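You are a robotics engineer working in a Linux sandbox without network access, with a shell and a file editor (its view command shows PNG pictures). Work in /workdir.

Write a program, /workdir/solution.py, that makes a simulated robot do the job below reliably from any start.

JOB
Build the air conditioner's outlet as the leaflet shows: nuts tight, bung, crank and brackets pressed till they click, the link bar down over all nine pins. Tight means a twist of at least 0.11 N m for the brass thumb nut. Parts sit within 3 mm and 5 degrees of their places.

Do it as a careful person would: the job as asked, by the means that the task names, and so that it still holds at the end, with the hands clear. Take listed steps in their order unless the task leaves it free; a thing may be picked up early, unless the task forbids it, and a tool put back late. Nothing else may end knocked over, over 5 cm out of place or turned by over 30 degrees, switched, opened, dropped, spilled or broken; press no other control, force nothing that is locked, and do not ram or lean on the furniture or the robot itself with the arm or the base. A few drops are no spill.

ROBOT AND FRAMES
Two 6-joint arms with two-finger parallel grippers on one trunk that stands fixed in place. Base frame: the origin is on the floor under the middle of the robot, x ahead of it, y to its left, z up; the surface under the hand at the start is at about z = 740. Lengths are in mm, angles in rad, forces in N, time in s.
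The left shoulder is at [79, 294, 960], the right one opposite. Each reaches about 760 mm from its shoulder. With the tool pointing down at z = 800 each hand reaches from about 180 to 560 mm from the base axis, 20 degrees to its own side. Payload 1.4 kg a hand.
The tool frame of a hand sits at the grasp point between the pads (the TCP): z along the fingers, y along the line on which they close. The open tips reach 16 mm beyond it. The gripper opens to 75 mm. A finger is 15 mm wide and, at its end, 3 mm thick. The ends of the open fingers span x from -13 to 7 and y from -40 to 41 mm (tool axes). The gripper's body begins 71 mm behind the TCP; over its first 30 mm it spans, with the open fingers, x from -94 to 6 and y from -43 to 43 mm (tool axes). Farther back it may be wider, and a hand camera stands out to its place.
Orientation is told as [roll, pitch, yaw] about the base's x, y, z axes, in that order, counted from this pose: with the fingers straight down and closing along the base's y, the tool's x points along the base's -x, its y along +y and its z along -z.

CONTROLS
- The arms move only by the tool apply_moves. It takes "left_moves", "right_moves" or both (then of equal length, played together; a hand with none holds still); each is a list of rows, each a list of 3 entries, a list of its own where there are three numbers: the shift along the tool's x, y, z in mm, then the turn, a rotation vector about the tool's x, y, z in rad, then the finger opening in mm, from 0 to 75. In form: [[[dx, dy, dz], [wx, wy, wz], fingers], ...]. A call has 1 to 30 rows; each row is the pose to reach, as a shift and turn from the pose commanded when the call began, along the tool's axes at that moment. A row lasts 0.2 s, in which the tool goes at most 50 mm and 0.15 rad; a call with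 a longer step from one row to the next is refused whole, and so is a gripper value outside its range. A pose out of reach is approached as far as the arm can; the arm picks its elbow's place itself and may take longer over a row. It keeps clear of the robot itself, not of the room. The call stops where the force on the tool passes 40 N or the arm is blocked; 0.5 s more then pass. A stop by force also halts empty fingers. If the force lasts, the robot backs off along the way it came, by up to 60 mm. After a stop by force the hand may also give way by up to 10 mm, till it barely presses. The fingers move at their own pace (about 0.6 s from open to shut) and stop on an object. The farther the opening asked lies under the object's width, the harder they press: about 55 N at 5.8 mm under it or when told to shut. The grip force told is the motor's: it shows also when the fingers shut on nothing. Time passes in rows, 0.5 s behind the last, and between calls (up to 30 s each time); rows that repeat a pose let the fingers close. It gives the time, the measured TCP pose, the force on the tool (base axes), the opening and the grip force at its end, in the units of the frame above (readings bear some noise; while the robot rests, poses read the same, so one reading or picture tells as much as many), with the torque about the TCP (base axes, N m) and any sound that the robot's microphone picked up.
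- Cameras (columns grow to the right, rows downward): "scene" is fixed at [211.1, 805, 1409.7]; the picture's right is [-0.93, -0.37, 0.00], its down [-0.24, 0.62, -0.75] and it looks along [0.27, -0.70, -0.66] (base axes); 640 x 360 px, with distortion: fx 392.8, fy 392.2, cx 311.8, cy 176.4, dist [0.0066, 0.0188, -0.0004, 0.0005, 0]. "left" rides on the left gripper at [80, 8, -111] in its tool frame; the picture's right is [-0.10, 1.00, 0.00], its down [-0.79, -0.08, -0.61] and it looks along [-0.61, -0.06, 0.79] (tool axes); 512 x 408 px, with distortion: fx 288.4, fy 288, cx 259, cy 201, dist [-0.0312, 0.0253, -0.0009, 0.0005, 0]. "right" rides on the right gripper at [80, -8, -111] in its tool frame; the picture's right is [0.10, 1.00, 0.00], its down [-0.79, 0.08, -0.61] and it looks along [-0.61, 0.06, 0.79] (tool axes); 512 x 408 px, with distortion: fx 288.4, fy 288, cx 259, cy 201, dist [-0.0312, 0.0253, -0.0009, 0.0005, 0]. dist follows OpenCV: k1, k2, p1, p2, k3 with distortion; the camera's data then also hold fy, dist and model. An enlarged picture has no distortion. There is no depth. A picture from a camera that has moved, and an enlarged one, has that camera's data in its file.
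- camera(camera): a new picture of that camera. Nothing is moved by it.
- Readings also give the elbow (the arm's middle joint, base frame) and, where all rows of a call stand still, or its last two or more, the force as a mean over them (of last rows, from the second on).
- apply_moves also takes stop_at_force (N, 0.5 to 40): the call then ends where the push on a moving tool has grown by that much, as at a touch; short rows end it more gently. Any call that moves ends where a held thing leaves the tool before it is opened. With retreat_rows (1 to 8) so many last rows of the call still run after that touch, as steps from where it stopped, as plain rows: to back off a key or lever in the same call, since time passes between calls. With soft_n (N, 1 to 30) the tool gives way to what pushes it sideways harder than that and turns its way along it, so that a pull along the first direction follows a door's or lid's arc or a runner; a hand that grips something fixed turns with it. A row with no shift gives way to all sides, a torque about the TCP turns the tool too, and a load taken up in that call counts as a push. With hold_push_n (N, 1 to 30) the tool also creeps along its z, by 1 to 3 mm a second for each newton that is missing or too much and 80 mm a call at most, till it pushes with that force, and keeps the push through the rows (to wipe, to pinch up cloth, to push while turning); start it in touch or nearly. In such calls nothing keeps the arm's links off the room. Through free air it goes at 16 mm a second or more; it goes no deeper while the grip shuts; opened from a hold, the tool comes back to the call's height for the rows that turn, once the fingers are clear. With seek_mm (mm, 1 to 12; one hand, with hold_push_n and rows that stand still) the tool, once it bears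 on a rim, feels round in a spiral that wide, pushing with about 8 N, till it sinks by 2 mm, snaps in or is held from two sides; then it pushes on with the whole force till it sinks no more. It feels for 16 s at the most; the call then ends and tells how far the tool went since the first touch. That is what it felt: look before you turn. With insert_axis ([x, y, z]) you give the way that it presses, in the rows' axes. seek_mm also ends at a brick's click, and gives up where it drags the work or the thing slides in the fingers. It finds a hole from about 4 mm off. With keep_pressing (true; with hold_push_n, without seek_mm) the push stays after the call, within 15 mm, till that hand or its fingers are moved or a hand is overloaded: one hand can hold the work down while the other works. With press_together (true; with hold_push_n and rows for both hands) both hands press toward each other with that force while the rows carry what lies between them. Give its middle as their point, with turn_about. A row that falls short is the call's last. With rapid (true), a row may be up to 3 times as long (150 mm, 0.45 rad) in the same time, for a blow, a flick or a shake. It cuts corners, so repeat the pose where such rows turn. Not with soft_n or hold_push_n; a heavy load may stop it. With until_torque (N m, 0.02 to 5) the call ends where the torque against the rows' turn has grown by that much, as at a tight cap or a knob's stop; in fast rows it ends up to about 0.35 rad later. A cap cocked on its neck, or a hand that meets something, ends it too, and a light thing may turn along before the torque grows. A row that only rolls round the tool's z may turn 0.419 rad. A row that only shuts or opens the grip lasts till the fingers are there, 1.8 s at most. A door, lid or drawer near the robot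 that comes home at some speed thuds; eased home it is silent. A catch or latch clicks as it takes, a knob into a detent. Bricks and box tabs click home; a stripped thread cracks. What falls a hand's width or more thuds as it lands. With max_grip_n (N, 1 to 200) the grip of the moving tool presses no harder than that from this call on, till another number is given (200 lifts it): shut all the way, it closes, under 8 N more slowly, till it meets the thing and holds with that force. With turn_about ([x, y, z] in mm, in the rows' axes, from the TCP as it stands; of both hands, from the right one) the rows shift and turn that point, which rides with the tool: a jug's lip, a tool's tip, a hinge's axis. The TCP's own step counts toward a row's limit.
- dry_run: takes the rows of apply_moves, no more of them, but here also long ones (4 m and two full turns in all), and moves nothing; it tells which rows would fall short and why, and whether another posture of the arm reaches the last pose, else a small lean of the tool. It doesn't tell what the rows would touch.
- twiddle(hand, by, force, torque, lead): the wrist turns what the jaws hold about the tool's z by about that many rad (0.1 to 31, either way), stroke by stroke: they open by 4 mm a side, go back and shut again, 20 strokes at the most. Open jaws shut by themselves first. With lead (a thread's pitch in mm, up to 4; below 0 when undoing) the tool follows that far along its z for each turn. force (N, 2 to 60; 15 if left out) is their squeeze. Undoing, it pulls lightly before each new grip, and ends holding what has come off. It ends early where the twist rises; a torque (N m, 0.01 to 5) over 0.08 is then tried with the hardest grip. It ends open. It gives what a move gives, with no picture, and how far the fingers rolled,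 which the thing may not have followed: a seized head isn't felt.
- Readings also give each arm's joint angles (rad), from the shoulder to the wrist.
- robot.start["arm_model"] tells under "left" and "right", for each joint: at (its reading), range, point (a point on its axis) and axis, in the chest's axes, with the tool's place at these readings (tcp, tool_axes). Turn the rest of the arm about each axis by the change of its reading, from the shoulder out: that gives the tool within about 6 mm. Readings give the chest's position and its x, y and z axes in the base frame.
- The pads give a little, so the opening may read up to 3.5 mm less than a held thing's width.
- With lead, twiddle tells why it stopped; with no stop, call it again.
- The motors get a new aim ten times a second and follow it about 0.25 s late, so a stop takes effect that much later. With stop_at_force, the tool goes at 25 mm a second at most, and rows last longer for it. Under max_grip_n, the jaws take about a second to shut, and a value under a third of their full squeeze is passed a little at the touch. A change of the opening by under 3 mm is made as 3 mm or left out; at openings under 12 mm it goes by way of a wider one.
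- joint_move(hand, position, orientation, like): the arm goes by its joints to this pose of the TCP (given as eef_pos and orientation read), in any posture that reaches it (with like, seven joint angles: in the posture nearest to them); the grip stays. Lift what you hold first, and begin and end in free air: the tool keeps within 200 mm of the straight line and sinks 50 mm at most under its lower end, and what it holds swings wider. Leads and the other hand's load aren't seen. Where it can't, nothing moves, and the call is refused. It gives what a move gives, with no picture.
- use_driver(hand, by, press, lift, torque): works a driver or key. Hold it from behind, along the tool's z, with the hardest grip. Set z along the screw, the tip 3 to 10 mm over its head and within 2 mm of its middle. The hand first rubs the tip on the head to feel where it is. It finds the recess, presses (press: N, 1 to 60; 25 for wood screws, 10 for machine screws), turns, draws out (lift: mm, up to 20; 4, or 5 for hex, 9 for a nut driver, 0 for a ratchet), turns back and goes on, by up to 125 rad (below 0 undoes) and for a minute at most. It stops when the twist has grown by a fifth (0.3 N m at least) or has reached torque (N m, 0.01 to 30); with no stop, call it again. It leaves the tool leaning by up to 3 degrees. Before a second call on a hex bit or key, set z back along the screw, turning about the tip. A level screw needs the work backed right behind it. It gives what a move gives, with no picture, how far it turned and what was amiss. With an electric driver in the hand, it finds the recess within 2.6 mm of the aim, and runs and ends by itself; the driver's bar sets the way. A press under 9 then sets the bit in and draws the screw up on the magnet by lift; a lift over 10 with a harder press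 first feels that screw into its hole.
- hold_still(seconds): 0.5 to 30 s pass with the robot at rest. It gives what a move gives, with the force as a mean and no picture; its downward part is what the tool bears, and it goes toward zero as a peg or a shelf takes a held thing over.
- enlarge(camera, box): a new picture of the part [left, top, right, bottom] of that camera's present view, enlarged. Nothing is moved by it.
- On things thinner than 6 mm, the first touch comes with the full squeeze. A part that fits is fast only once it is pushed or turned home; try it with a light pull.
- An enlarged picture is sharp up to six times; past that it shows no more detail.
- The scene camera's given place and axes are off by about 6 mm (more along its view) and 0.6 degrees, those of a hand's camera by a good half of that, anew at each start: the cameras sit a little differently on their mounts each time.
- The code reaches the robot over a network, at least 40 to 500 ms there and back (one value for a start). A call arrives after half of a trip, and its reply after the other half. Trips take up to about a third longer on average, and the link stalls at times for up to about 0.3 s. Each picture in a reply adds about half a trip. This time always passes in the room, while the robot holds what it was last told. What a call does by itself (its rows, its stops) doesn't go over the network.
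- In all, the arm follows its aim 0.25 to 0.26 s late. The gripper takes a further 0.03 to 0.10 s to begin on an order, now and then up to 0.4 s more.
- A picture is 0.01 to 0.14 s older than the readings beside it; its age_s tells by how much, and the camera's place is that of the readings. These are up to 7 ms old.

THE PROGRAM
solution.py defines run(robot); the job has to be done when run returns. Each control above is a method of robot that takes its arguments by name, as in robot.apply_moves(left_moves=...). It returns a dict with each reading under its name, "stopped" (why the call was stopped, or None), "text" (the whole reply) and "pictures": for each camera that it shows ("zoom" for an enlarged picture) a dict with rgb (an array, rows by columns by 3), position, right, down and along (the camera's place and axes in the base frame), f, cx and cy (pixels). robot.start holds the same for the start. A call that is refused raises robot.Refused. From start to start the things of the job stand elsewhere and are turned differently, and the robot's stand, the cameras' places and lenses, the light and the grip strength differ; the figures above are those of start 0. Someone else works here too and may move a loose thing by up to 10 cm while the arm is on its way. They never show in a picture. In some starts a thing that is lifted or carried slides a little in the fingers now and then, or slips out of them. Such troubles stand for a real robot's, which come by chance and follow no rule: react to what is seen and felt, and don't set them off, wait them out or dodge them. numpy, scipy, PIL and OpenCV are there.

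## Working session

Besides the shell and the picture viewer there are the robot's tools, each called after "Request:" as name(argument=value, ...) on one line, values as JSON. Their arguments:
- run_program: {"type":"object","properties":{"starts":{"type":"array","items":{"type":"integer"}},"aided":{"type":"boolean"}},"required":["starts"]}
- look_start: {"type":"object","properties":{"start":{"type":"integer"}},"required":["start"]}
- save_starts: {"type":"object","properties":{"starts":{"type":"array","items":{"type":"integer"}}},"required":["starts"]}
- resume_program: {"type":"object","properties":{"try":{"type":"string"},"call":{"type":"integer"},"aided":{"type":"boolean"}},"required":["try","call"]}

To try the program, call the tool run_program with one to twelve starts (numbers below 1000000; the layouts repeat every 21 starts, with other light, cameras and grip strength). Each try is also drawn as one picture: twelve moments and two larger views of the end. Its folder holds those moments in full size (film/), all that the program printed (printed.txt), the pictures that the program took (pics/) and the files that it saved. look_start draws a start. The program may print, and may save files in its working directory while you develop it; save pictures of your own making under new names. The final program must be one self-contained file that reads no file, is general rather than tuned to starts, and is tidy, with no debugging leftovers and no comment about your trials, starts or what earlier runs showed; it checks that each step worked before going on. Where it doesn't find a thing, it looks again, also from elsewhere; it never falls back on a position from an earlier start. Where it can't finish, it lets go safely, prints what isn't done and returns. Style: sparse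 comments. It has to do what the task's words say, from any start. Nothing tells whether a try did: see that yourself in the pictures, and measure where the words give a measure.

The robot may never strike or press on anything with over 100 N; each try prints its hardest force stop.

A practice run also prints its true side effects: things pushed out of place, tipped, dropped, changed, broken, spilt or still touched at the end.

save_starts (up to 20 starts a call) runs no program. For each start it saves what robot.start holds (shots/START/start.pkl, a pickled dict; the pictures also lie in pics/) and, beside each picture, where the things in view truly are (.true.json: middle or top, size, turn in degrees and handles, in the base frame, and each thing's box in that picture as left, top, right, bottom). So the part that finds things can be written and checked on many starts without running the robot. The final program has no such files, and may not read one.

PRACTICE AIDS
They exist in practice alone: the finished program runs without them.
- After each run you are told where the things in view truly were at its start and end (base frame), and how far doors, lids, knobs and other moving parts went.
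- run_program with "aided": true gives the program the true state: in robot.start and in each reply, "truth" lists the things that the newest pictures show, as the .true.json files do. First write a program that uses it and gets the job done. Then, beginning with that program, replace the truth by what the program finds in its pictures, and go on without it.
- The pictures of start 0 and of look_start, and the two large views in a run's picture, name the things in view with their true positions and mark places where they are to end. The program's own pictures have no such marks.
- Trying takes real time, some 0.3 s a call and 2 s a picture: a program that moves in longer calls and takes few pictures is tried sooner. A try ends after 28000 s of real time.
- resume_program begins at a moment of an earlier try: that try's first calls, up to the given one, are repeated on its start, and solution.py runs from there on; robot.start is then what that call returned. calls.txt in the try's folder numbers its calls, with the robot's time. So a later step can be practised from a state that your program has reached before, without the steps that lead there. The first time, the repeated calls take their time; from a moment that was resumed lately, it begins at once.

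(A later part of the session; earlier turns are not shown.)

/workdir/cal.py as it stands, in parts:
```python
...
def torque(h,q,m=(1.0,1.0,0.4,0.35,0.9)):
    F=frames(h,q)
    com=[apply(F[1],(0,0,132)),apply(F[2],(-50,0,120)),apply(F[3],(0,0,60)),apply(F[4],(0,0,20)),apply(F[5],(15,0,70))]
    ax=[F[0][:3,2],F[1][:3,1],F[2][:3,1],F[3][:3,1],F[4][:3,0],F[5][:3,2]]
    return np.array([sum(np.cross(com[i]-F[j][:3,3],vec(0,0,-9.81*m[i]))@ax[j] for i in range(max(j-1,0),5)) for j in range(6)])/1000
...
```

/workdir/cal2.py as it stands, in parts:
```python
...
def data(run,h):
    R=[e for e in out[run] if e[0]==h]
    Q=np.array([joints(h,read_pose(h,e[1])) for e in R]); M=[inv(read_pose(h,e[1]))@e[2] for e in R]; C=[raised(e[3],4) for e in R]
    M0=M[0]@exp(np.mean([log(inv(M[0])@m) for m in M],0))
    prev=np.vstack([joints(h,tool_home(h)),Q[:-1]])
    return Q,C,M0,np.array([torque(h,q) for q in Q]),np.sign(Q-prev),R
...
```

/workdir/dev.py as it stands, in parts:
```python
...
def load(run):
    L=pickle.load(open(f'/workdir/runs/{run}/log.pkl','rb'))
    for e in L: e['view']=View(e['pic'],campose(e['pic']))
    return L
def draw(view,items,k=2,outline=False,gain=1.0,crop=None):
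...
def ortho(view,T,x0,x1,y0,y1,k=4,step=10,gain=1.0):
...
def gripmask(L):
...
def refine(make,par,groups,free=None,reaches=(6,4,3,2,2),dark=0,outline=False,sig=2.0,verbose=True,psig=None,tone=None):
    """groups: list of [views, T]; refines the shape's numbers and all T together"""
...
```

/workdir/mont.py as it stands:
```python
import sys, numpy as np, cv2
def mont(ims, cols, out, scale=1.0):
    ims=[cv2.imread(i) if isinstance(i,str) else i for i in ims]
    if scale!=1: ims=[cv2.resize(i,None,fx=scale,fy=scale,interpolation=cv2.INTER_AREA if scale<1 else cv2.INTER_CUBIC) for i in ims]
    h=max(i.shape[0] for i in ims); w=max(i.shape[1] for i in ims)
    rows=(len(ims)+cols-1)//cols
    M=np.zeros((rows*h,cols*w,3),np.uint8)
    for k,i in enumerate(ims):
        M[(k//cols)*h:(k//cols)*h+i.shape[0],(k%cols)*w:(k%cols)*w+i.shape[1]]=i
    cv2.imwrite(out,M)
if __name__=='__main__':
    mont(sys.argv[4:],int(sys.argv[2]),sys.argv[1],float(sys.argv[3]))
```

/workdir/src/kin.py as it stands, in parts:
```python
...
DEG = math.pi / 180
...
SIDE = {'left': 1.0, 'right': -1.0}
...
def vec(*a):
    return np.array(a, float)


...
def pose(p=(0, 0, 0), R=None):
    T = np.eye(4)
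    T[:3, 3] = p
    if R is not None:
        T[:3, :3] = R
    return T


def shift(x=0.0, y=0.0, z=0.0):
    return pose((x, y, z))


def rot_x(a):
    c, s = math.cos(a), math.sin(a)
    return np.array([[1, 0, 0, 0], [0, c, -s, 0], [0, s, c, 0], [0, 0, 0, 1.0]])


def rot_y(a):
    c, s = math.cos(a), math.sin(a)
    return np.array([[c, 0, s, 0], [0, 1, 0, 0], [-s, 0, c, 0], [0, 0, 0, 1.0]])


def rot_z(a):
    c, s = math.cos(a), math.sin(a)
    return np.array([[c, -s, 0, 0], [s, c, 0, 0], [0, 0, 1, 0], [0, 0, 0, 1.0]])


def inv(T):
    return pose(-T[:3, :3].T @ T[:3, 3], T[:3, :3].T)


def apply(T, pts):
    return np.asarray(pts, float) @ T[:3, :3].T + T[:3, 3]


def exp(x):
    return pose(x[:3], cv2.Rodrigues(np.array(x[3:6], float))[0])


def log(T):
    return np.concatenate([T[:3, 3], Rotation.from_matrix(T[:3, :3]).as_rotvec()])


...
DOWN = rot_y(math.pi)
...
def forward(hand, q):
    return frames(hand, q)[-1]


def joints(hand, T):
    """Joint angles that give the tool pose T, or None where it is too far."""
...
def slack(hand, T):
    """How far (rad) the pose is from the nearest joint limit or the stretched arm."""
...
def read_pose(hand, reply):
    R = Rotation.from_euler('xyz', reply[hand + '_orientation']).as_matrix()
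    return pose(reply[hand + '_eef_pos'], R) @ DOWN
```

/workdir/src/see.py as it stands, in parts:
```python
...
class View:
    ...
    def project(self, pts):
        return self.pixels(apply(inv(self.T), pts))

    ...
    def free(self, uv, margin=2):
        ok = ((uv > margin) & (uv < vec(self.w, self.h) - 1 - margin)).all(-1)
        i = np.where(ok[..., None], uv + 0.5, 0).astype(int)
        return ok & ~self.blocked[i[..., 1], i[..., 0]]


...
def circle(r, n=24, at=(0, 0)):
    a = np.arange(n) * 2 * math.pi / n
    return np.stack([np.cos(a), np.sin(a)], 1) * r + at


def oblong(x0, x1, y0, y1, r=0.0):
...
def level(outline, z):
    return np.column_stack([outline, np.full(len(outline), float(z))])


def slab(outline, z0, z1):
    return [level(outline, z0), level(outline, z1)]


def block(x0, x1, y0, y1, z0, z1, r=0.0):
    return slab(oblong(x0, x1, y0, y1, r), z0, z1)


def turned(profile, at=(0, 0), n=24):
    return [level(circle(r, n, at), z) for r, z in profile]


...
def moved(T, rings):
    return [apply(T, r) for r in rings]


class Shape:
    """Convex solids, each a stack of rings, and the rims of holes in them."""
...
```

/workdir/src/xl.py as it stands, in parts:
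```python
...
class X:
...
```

View /workdir/v/a.png

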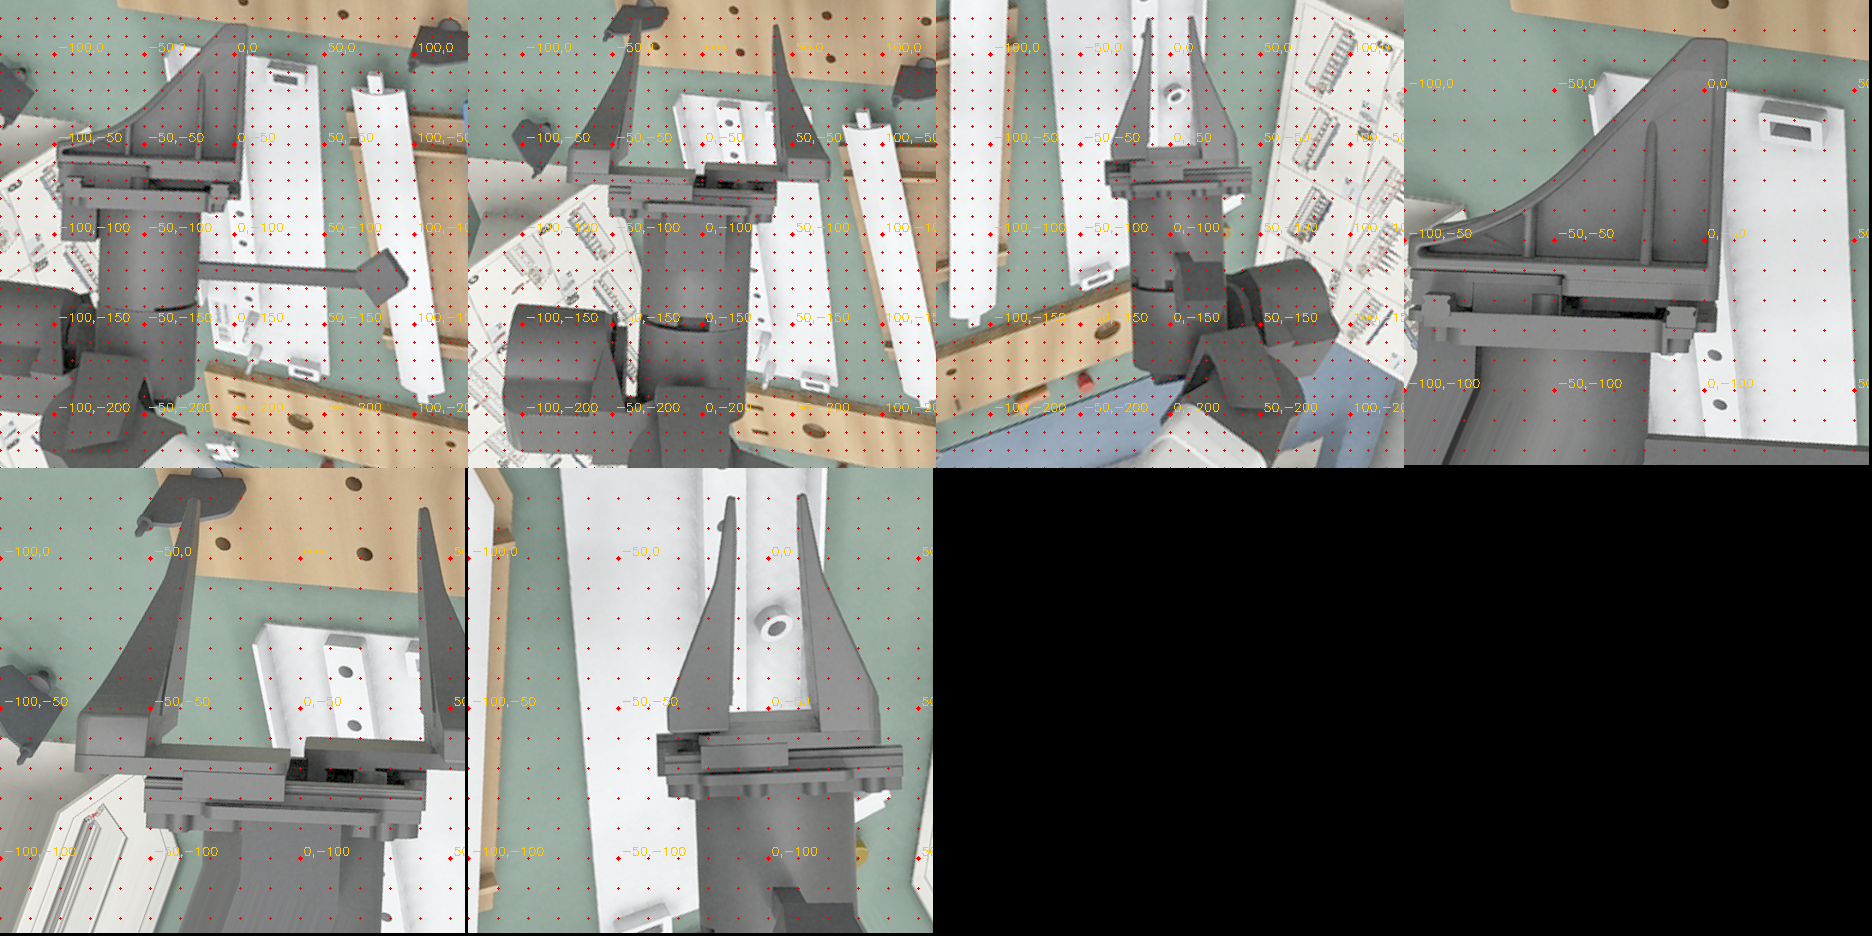

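```bash
cd /workdir; python3 - <<'E'
from dev import *
L=load('007_start0')
def im(i,g=1.5):
    a=(255*(L[i]['view'].raw[:,:,::-1]/255.)**(1/g)).astype(np.uint8).copy(); cv2.putText(a,str(i),(5,400),0,1.2,(0,255,255),2); return a
mont([im(i,1.8) for i in (7,9,11,13,15,17,19,21)]+[im(i) for i in (23,25,29,33,37,41,49,57,59,61,67,69,71,77,79,85)],6,'v/a.png',0.62)
E
```

```text
(no output)
```

View /workdir/v/a.png

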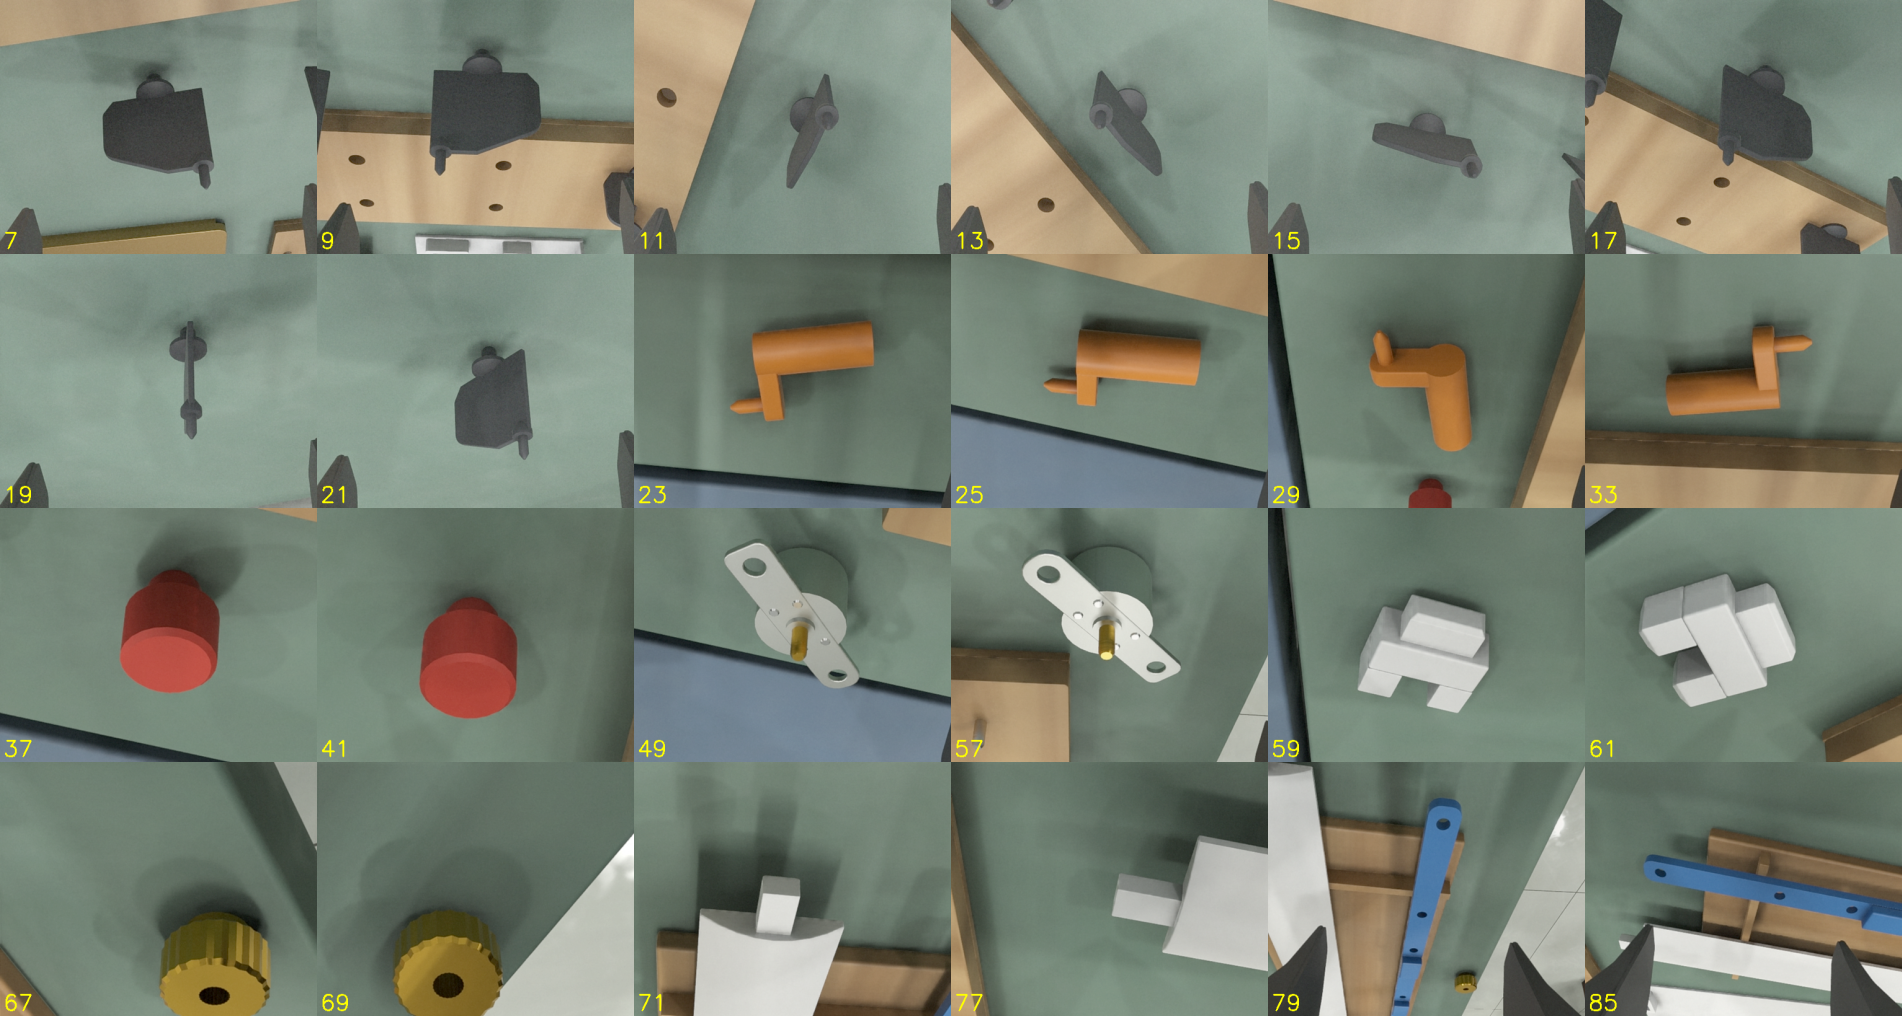

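```bash
cd /workdir; cat > cal4.py <<'E'
from cal2 import *
def calibrate(run,h):
    Q,C,M0,tq,dr,R=data(run,h)
    feats=[one,grav,s1,c1]; sg=np.array([s*np.ones(6) for f,s in feats]); n=24
    def model(x,q):
        t=torque(h,q); dq=(np.array([f(q,t,0) for f,s in feats])*x[:n].reshape(-1,6)*sg).sum(0)*DEG
        return forward(h,q+dq)
    mount=lambda x: M0@exp(x[n:n+6]*vec(1,1,1,DEG,DEG,DEG))
    def res(x):
        r=[log(inv(model(x,q)@mount(x)@inv(M0))@c@inv(M0))*vec(1,1,1,300,300,300)*2 for q,c in zip(Q,C)]
        return np.r_[np.ravel(r),x[:n],x[n:n+3]/2.5,x[n+3:n+6]/.3]
    x=least_squares(res,np.zeros(n+6)).x
    return lambda q: model(x,q)@mount(x)
def loadcal(run,cal):
    L=load(run); M={h:calibrate(cal,h) for h in SIDE}
    for e in L:
        if e['hand'] in SIDE: e['view'].T=M[e['hand']](joints(e['hand'],read_pose(e['hand'],e['read'])))
    gripmask(L); return L
E
python3 - <<'E'
from cal4 import *
L=loadcal('007_start0','006_start0'); V=lambda i:L[i]['view']
P=pose((476,422,740))@rot_z(94*DEG)@rot_z(math.pi/2)@rot_x(math.pi/2)
ims=[ortho(V(i),P,-40,40,-10,80,k=5,gain=2) for i in (7,9)]
P=pose((419,-333,746))@rot_z(102*DEG)
ims+=[ortho(V(i),P,-40,40,-45,45,k=5,gain=1.5) for i in (23,31)]
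P=pose((607,-339,752))@rot_z(165*DEG)
ims+=[ortho(V(i),P,-40,40,-45,45,k=5,gain=1) for i in (59,61)]
P=pose((297,-333,760))@rot_z(-46*DEG)
ims+=[ortho(V(i),P,-40,40,-45,45,k=5,gain=1) for i in (49,55)]
mont(ims,4,'v/a.png')
for e in load('006_start0')[::6]: print([t for t in e['truth'] if t['name'] not in ('vane','air outlet base','link bar','louvre','brass thumb nut','louvre bracket','drain bung','swing motor')])
E
```

```text
[]
[]
[]
[]
[]
[]
[]
[]
```

View /workdir/v/a.png

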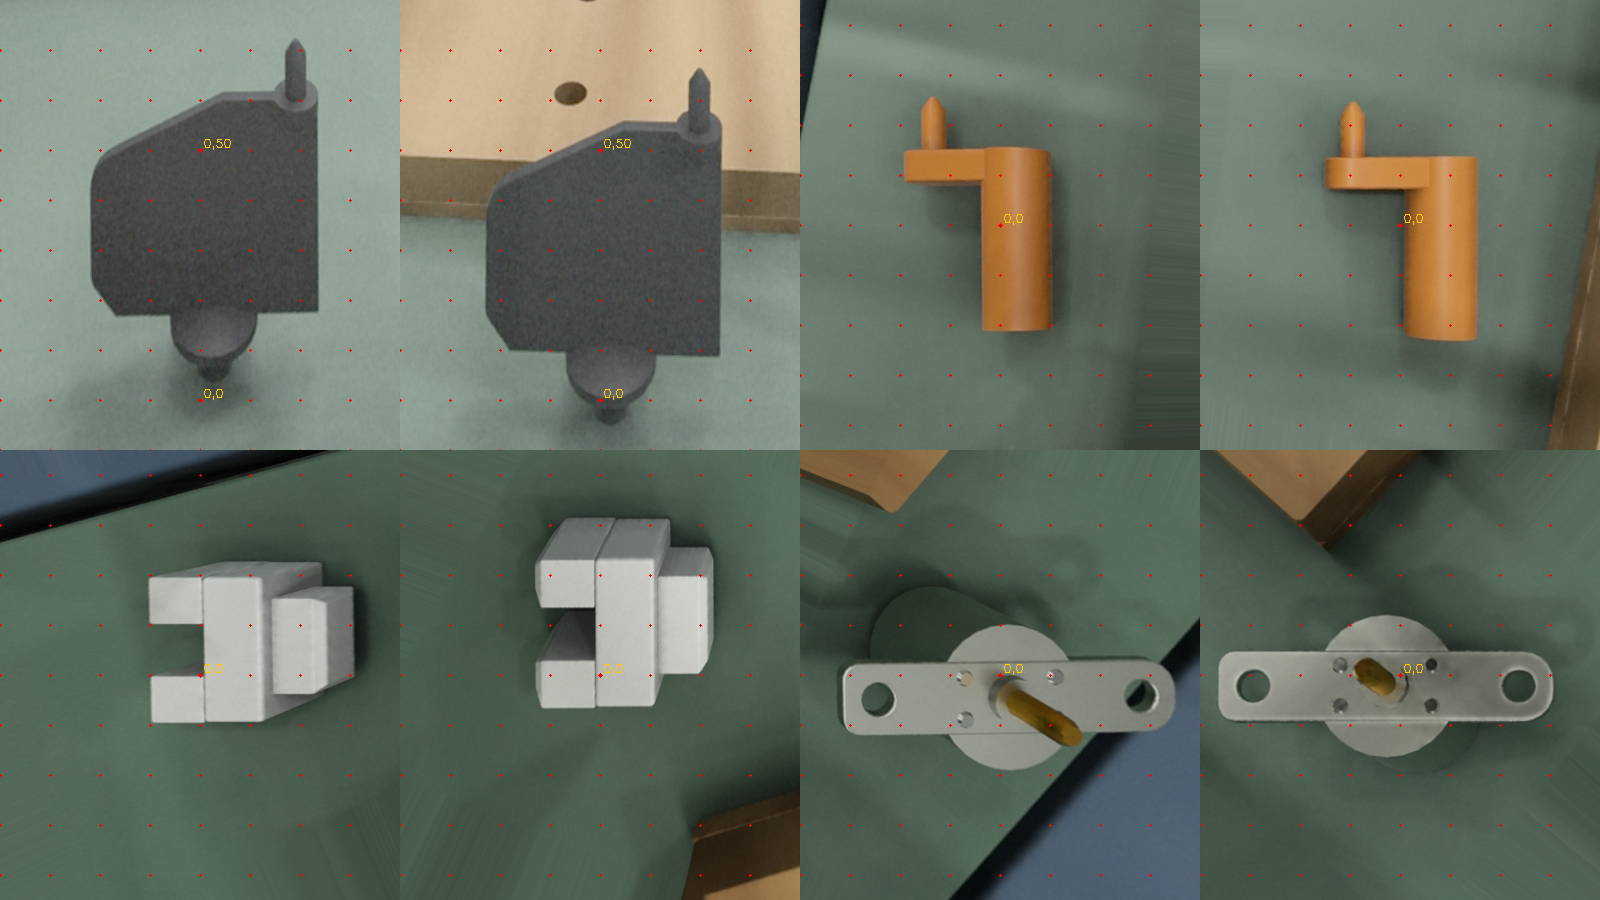

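```bash
cd /workdir; cat > m_parts.py <<'E'
from cal4 import *
import inspect
def defaults(f): return {k:float(v.default) for k,v in inspect.signature(f).parameters.items()}
YZ=rot_z(math.pi/2)@rot_x(math.pi/2)
def vane(pr=3.6,pt=2.5,pc=1.5,dz0=10,dz1=12.5,dr=9,t=1.5,y0=-25,y1=21,z0=13,z1=56,ca=5,cb=6,zs=41,ys=-22,zt=44,yt=2,py=17,cr=4.5,cz0=52,cz1=56,nr=2.1,nz=63,top=67,tr=0.5):
    pl=np.array([[y1,z0],[y1,z1],[yt,z1],[ys,zt],[y0,zs-2],[y0,z0+cb],[y0+ca,z0]])
    return Shape([turned([(pt,0),(pr,pc),(pr,dz0)]),rod(dr,dz0,dz1),moved(YZ,slab(pl,-t,t)),rod(cr,cz0,cz1+.01,(0,py)),turned([(nr,cz1),(nr,nz),(tr,top)],(0,py))],step=1.5)
def crank(r=7,h=36,at=6,aw=5,al=22.5,ar=3,py=17,nr=2.5,nz=42.5,top=47,tr=.8):
    return Shape([rod(r,0,h),block(-aw,aw,0,al,h-at,h-.01,ar),turned([(nr,h),(nr,nz),(tr,top)],(0,py))],step=1)
def bracket(t=6,w=15,z1=11,z2=23,top=35,g=5.2,tt=4,tw=10,c=1,cz=2):
    ten=[level(oblong(-tt+c,tt-c,-tw+c,tw-c),0),level(oblong(-tt,tt,-tw,tw),cz),level(oblong(-tt,tt,-tw,tw),z1)]
    return Shape([ten,block(-t,t,-w,w,z1,z2),block(-t,t,g,w,z2,top),block(-t,t,-w,-g,z2,top)],step=1)
def motor(r=14,h=18,t=1.2,w=7,l=33,hx=26,hr=3.3,sr=2.5,top=31,c=.6,br=4,bz=21,ra=3,rb=6):
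    pl=np.vstack([oblong(-l,l,-w,w,rb)[:5],oblong(-l,l,-w,w,ra)[5:15],oblong(-l,l,-w,w,rb)[15:]])
    return Shape([rod(r,0,h),slab(pl,h,h+t),rod(br,h+t,bz),turned([(sr,bz),(sr,top-c),(sr-c,top)])],[level(circle(hr,16,(s*hx,0)),h+t) for s in(-1,1)],step=1)
def bung(r=8.5,z0=7,top=18,c=.8,sr=4.6,sc=1):
    return Shape([turned([(sr-sc,0),(sr,sc),(sr,z0)]),turned([(r,z0),(r,top-c),(r-c,top)])],step=1)
def nut(r=9.8,z0=3,top=14,c=.6,sr=6,hr=2.7):
    return Shape([rod(sr,0,z0),turned([(r,z0),(r,top-c),(r-c,top)])],[level(circle(hr,16),top)],step=1)
def align(S,v,T,dark=0,outline=False):
    piv=pose(S.corners.mean(0),(inv(T)@v.T)[:3,:3]); res=[]
    for a in (-4,0,4):
      for b in (-4,0,4):
        res.append(fit(S,[v],T,(6,6,3,.5,.5,.5),piv,(24,16,10,6,4),start=T@piv@shift(a,b)@inv(piv),dark=dark,outline=outline))
    f=max(res,key=lambda f:f.score)
    return fit(S,[v],f.T,(2,2,2,1,1,1),piv,(8,6,4,3),dark=dark,outline=outline).T
if __name__=='__main__':
    L=loadcal('007_start0','006_start0'); V=lambda i:L[i]['view']; ims=[]
    def do(make,items,fixed,dark=0):
        par=defaults(make); S=make()
        G=[[[V(i)],align(S,V(i),T,dark)] for i,T in items]
        print(make.__name__,end=' ')
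        par=refine(make,par,G,[k for k in par if k not in fixed],(10,8,6,4,3,3,2),dark=dark,psig=(1,1,1,.01,.01,.01),sig=1.5)
        S=make(**par)
        for g in (G[0],G[-1]):
            c=g[0][0].project(apply(g[1],S.corners)); m=(c.min(0)+c.max(0))/2; m=np.clip(m,(150,150),(362,258))
            ims.append(draw(g[0][0],[(S,g[1])],1,gain=1.6,crop=(m[0]-150,m[1]-150,m[0]+150,m[1]+150)))
    do(vane,[(i,pose((476,422,740))@rot_z(94*DEG)@shift(y=1.5)) for i in (7,9,11,13,15,17)]+[(i,pose((681,448,740))@rot_z(61*DEG)@shift(y=1.5)) for i in (19,21)],['top','dz0','dr'],1)
    do(crank,[(i,pose((419,-333,747))@rot_z(102*DEG)@rot_z(math.pi)@rot_x(math.pi/2)@rot_z(-math.pi/2)@rot_z(-7*DEG)@shift(0,-6,-22)) for i in (23,25,27,29,31,33)],['r'])
    do(bracket,[(i,pose((607,-339,746))@rot_z(165*DEG)@rot_y(-math.pi/2)@shift(z=-19)) for i in (59,61)]+[],['w','top'])
    do(motor,[(i,pose((297,-333,740))@rot_z(-46*DEG)) for i in (47,49,51,53,55,57)],['l'])
    do(bung,[(i,pose((480,-325,740))) for i in (35,37,39,41,43,45)],['top'])
    do(nut,[(i,pose((250,75,740))) for i in (63,65,67,69)],['top'])
    mont(ims,6,'v/a.png')
E
python3 m_parts.py
```

```text
vane med res 0.11 pr=3.73(0.11) pt=2.63(0.18) pc=1.30(0.20) dz1=11.98(0.09) t=1.16(0.02) y0=-24.85(0.07) y1=21.36(0.06) z0=12.25(0.09) z1=55.66(0.15) ca=4.96(0.17) cb=6.95(0.24) zs=41.51(0.25) ys=-22.83(0.18) zt=43.70(0.17) yt=1.91(0.17) py=16.96(0.08) cr=4.59(0.03) cz0=51.68(0.28) cz1=55.83(0.15) nr=2.18(0.03) nz=64.09(0.23) tr=0.53(0.14)
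crank med res 0.15 h=37.43(0.05) at=6.40(0.03) aw=5.10(0.04) al=23.21(0.08) ar=3.42(0.22) py=18.07(0.05) nr=2.32(0.02) nz=46.35(0.16) top=48.03(0.16) tr=1.34(0.13)
bracket med res 0.25 t=5.70(0.04) z1=10.26(0.03) z2=22.76(0.03) g=5.40(0.04) tt=3.99(0.02) tw=10.04(0.02) c=1.44(0.03) cz=1.73(0.03)
motor med res 0.21 r=14.16(0.01) h=18.21(0.06) t=0.03(0.02) w=6.91(0.01) hx=26.14(0.02) hr=3.29(0.01) sr=2.49(0.02) top=30.27(0.09) c=0.77(0.03) br=4.42(0.02) bz=20.09(0.08) ra=3.25(0.06) rb=5.86(0.06)
bung med res 0.10 r=8.53(0.02) z0=6.89(0.03) c=1.02(0.01) sr=4.61(0.08) sc=0.06(0.10)
nut med res 0.55 r=9.45(0.03) z0=2.06(0.11) c=-0.01(0.01) sr=6.00(1.50) hr=2.91(0.02)
```

View /workdir/v/a.png

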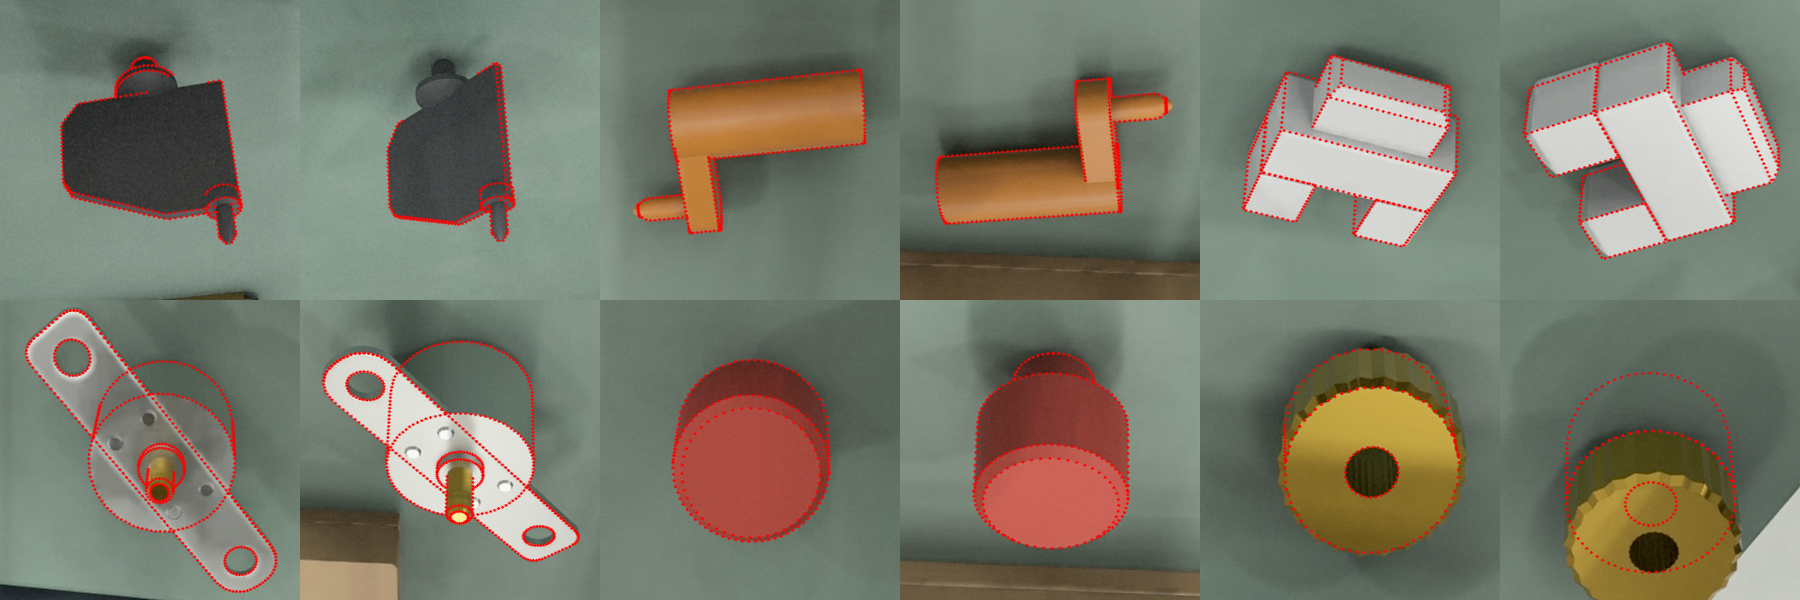

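```bash
cd /workdir
cat > cover.py <<'E'
from dev import *
L=load('006_start0'); gripmask(L); v=[e for e in L if e['hand']=='left'][0]; M=inv(read_pose('left',v['read']))@v['view'].T; v=v['view']
v.blocked=cv2.dilate(v.blocked.astype(np.uint8),np.ones((25,25)))>0
xs,ys=np.meshgrid(np.arange(170,821,25),np.arange(-100,641,25)); P=np.stack([xs.ravel(),ys.ravel(),0*xs.ravel()+760],1)
def tool(p,yaw=0,pitch=0,roll=0): return pose(p)@rot_z(yaw*DEG)@rot_y(-pitch*DEG)@rot_x(roll*DEG)@DOWN
rng=np.random.default_rng(0); C=[]
while len(C)<6000:
    a=(rng.integers(28,50)*10,rng.integers(0,50)*10,rng.integers(92,103)*10,rng.integers(-12,13)*10,rng.integers(-2,4)*10,rng.integers(-2,3)*10)
    T=tool(a[:3],*a[3:]); v.T=T@M
    if slack('left',T)<.12 or v.T[0,3]<215 or v.T[2,3]<1000: continue
    d=P-v.T[:3,3]; r=np.linalg.norm(d,axis=1)
    ok=v.free(v.project(P),12)&(d@v.T[:3,2]>50)&(r<560)&(-d[:,2]/r>.55)
    C.append((a,ok))
A=np.array([c[1] for c in C]); val=lambda n:(np.minimum(n,1)+.5*np.minimum(n,2)+.1*np.minimum(n,3))
for N in (5,6,7):
  S=list(range(N))
  for it in range(6):
    for i in range(N):
        n=A[S].sum(0)-A[S[i]]; S[i]=int(np.argmax(A@(val(n+1)-val(n))))
  n=A[S].sum(0); print(N,(n>0).mean(),(n>1).mean(),sorted([tuple(map(int,C[i][0])) for i in S],key=lambda a:a[3]))
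E
python3 cover.py
```

```text
5 0.9543209876543209 0.5049382716049383 [(480, 160, 1010, -110, -10, 10), (490, 290, 1020, -100, -20, 10), (480, 470, 1020, -90, -10, 10), (360, 490, 1000, -80, -20, 10), (370, 160, 1010, -60, 0, 10)]
6 0.9419753086419753 0.7061728395061728 [(480, 160, 1010, -110, -10, 10), (490, 190, 1020, -90, 20, 10), (420, 440, 1010, -80, -20, 10), (370, 160, 1010, -60, 0, 10), (490, 350, 1000, 30, 20, 0), (310, 330, 1010, 110, -10, -10)]
7 0.9839506172839506 0.7395061728395061 [(420, 440, 1010, -80, -20, 10), (400, 170, 990, -80, -10, 10), (450, 250, 1000, -60, 10, 10), (480, 40, 1000, -50, 20, 20), (310, 240, 990, -40, 0, 0), (460, 390, 990, 110, -10, -10), (370, 320, 980, 120, 0, -10)]
```

```bash
cd /workdir; ls; wc -l src/*.py *.py
```

```text
cal.py
cal1.pkl
cal2.py
cal3.py
cal4.py
cover.py
dev.py
m_base.py
m_parts.py
mont.py
pics
runs
shots
solution.py
src
start0
v
  146 src/kin.py
  234 src/see.py
   29 src/x0.py
   24 src/x1.py
   17 src/x2.py
   37 src/x3.py
   46 src/xl.py
   22 cal.py
   28 cal2.py
   18 cal3.py
   18 cal4.py
   20 cover.py
   79 dev.py
   32 m_base.py
   44 m_parts.py
   12 mont.py
  229 solution.py
 1035 total
```

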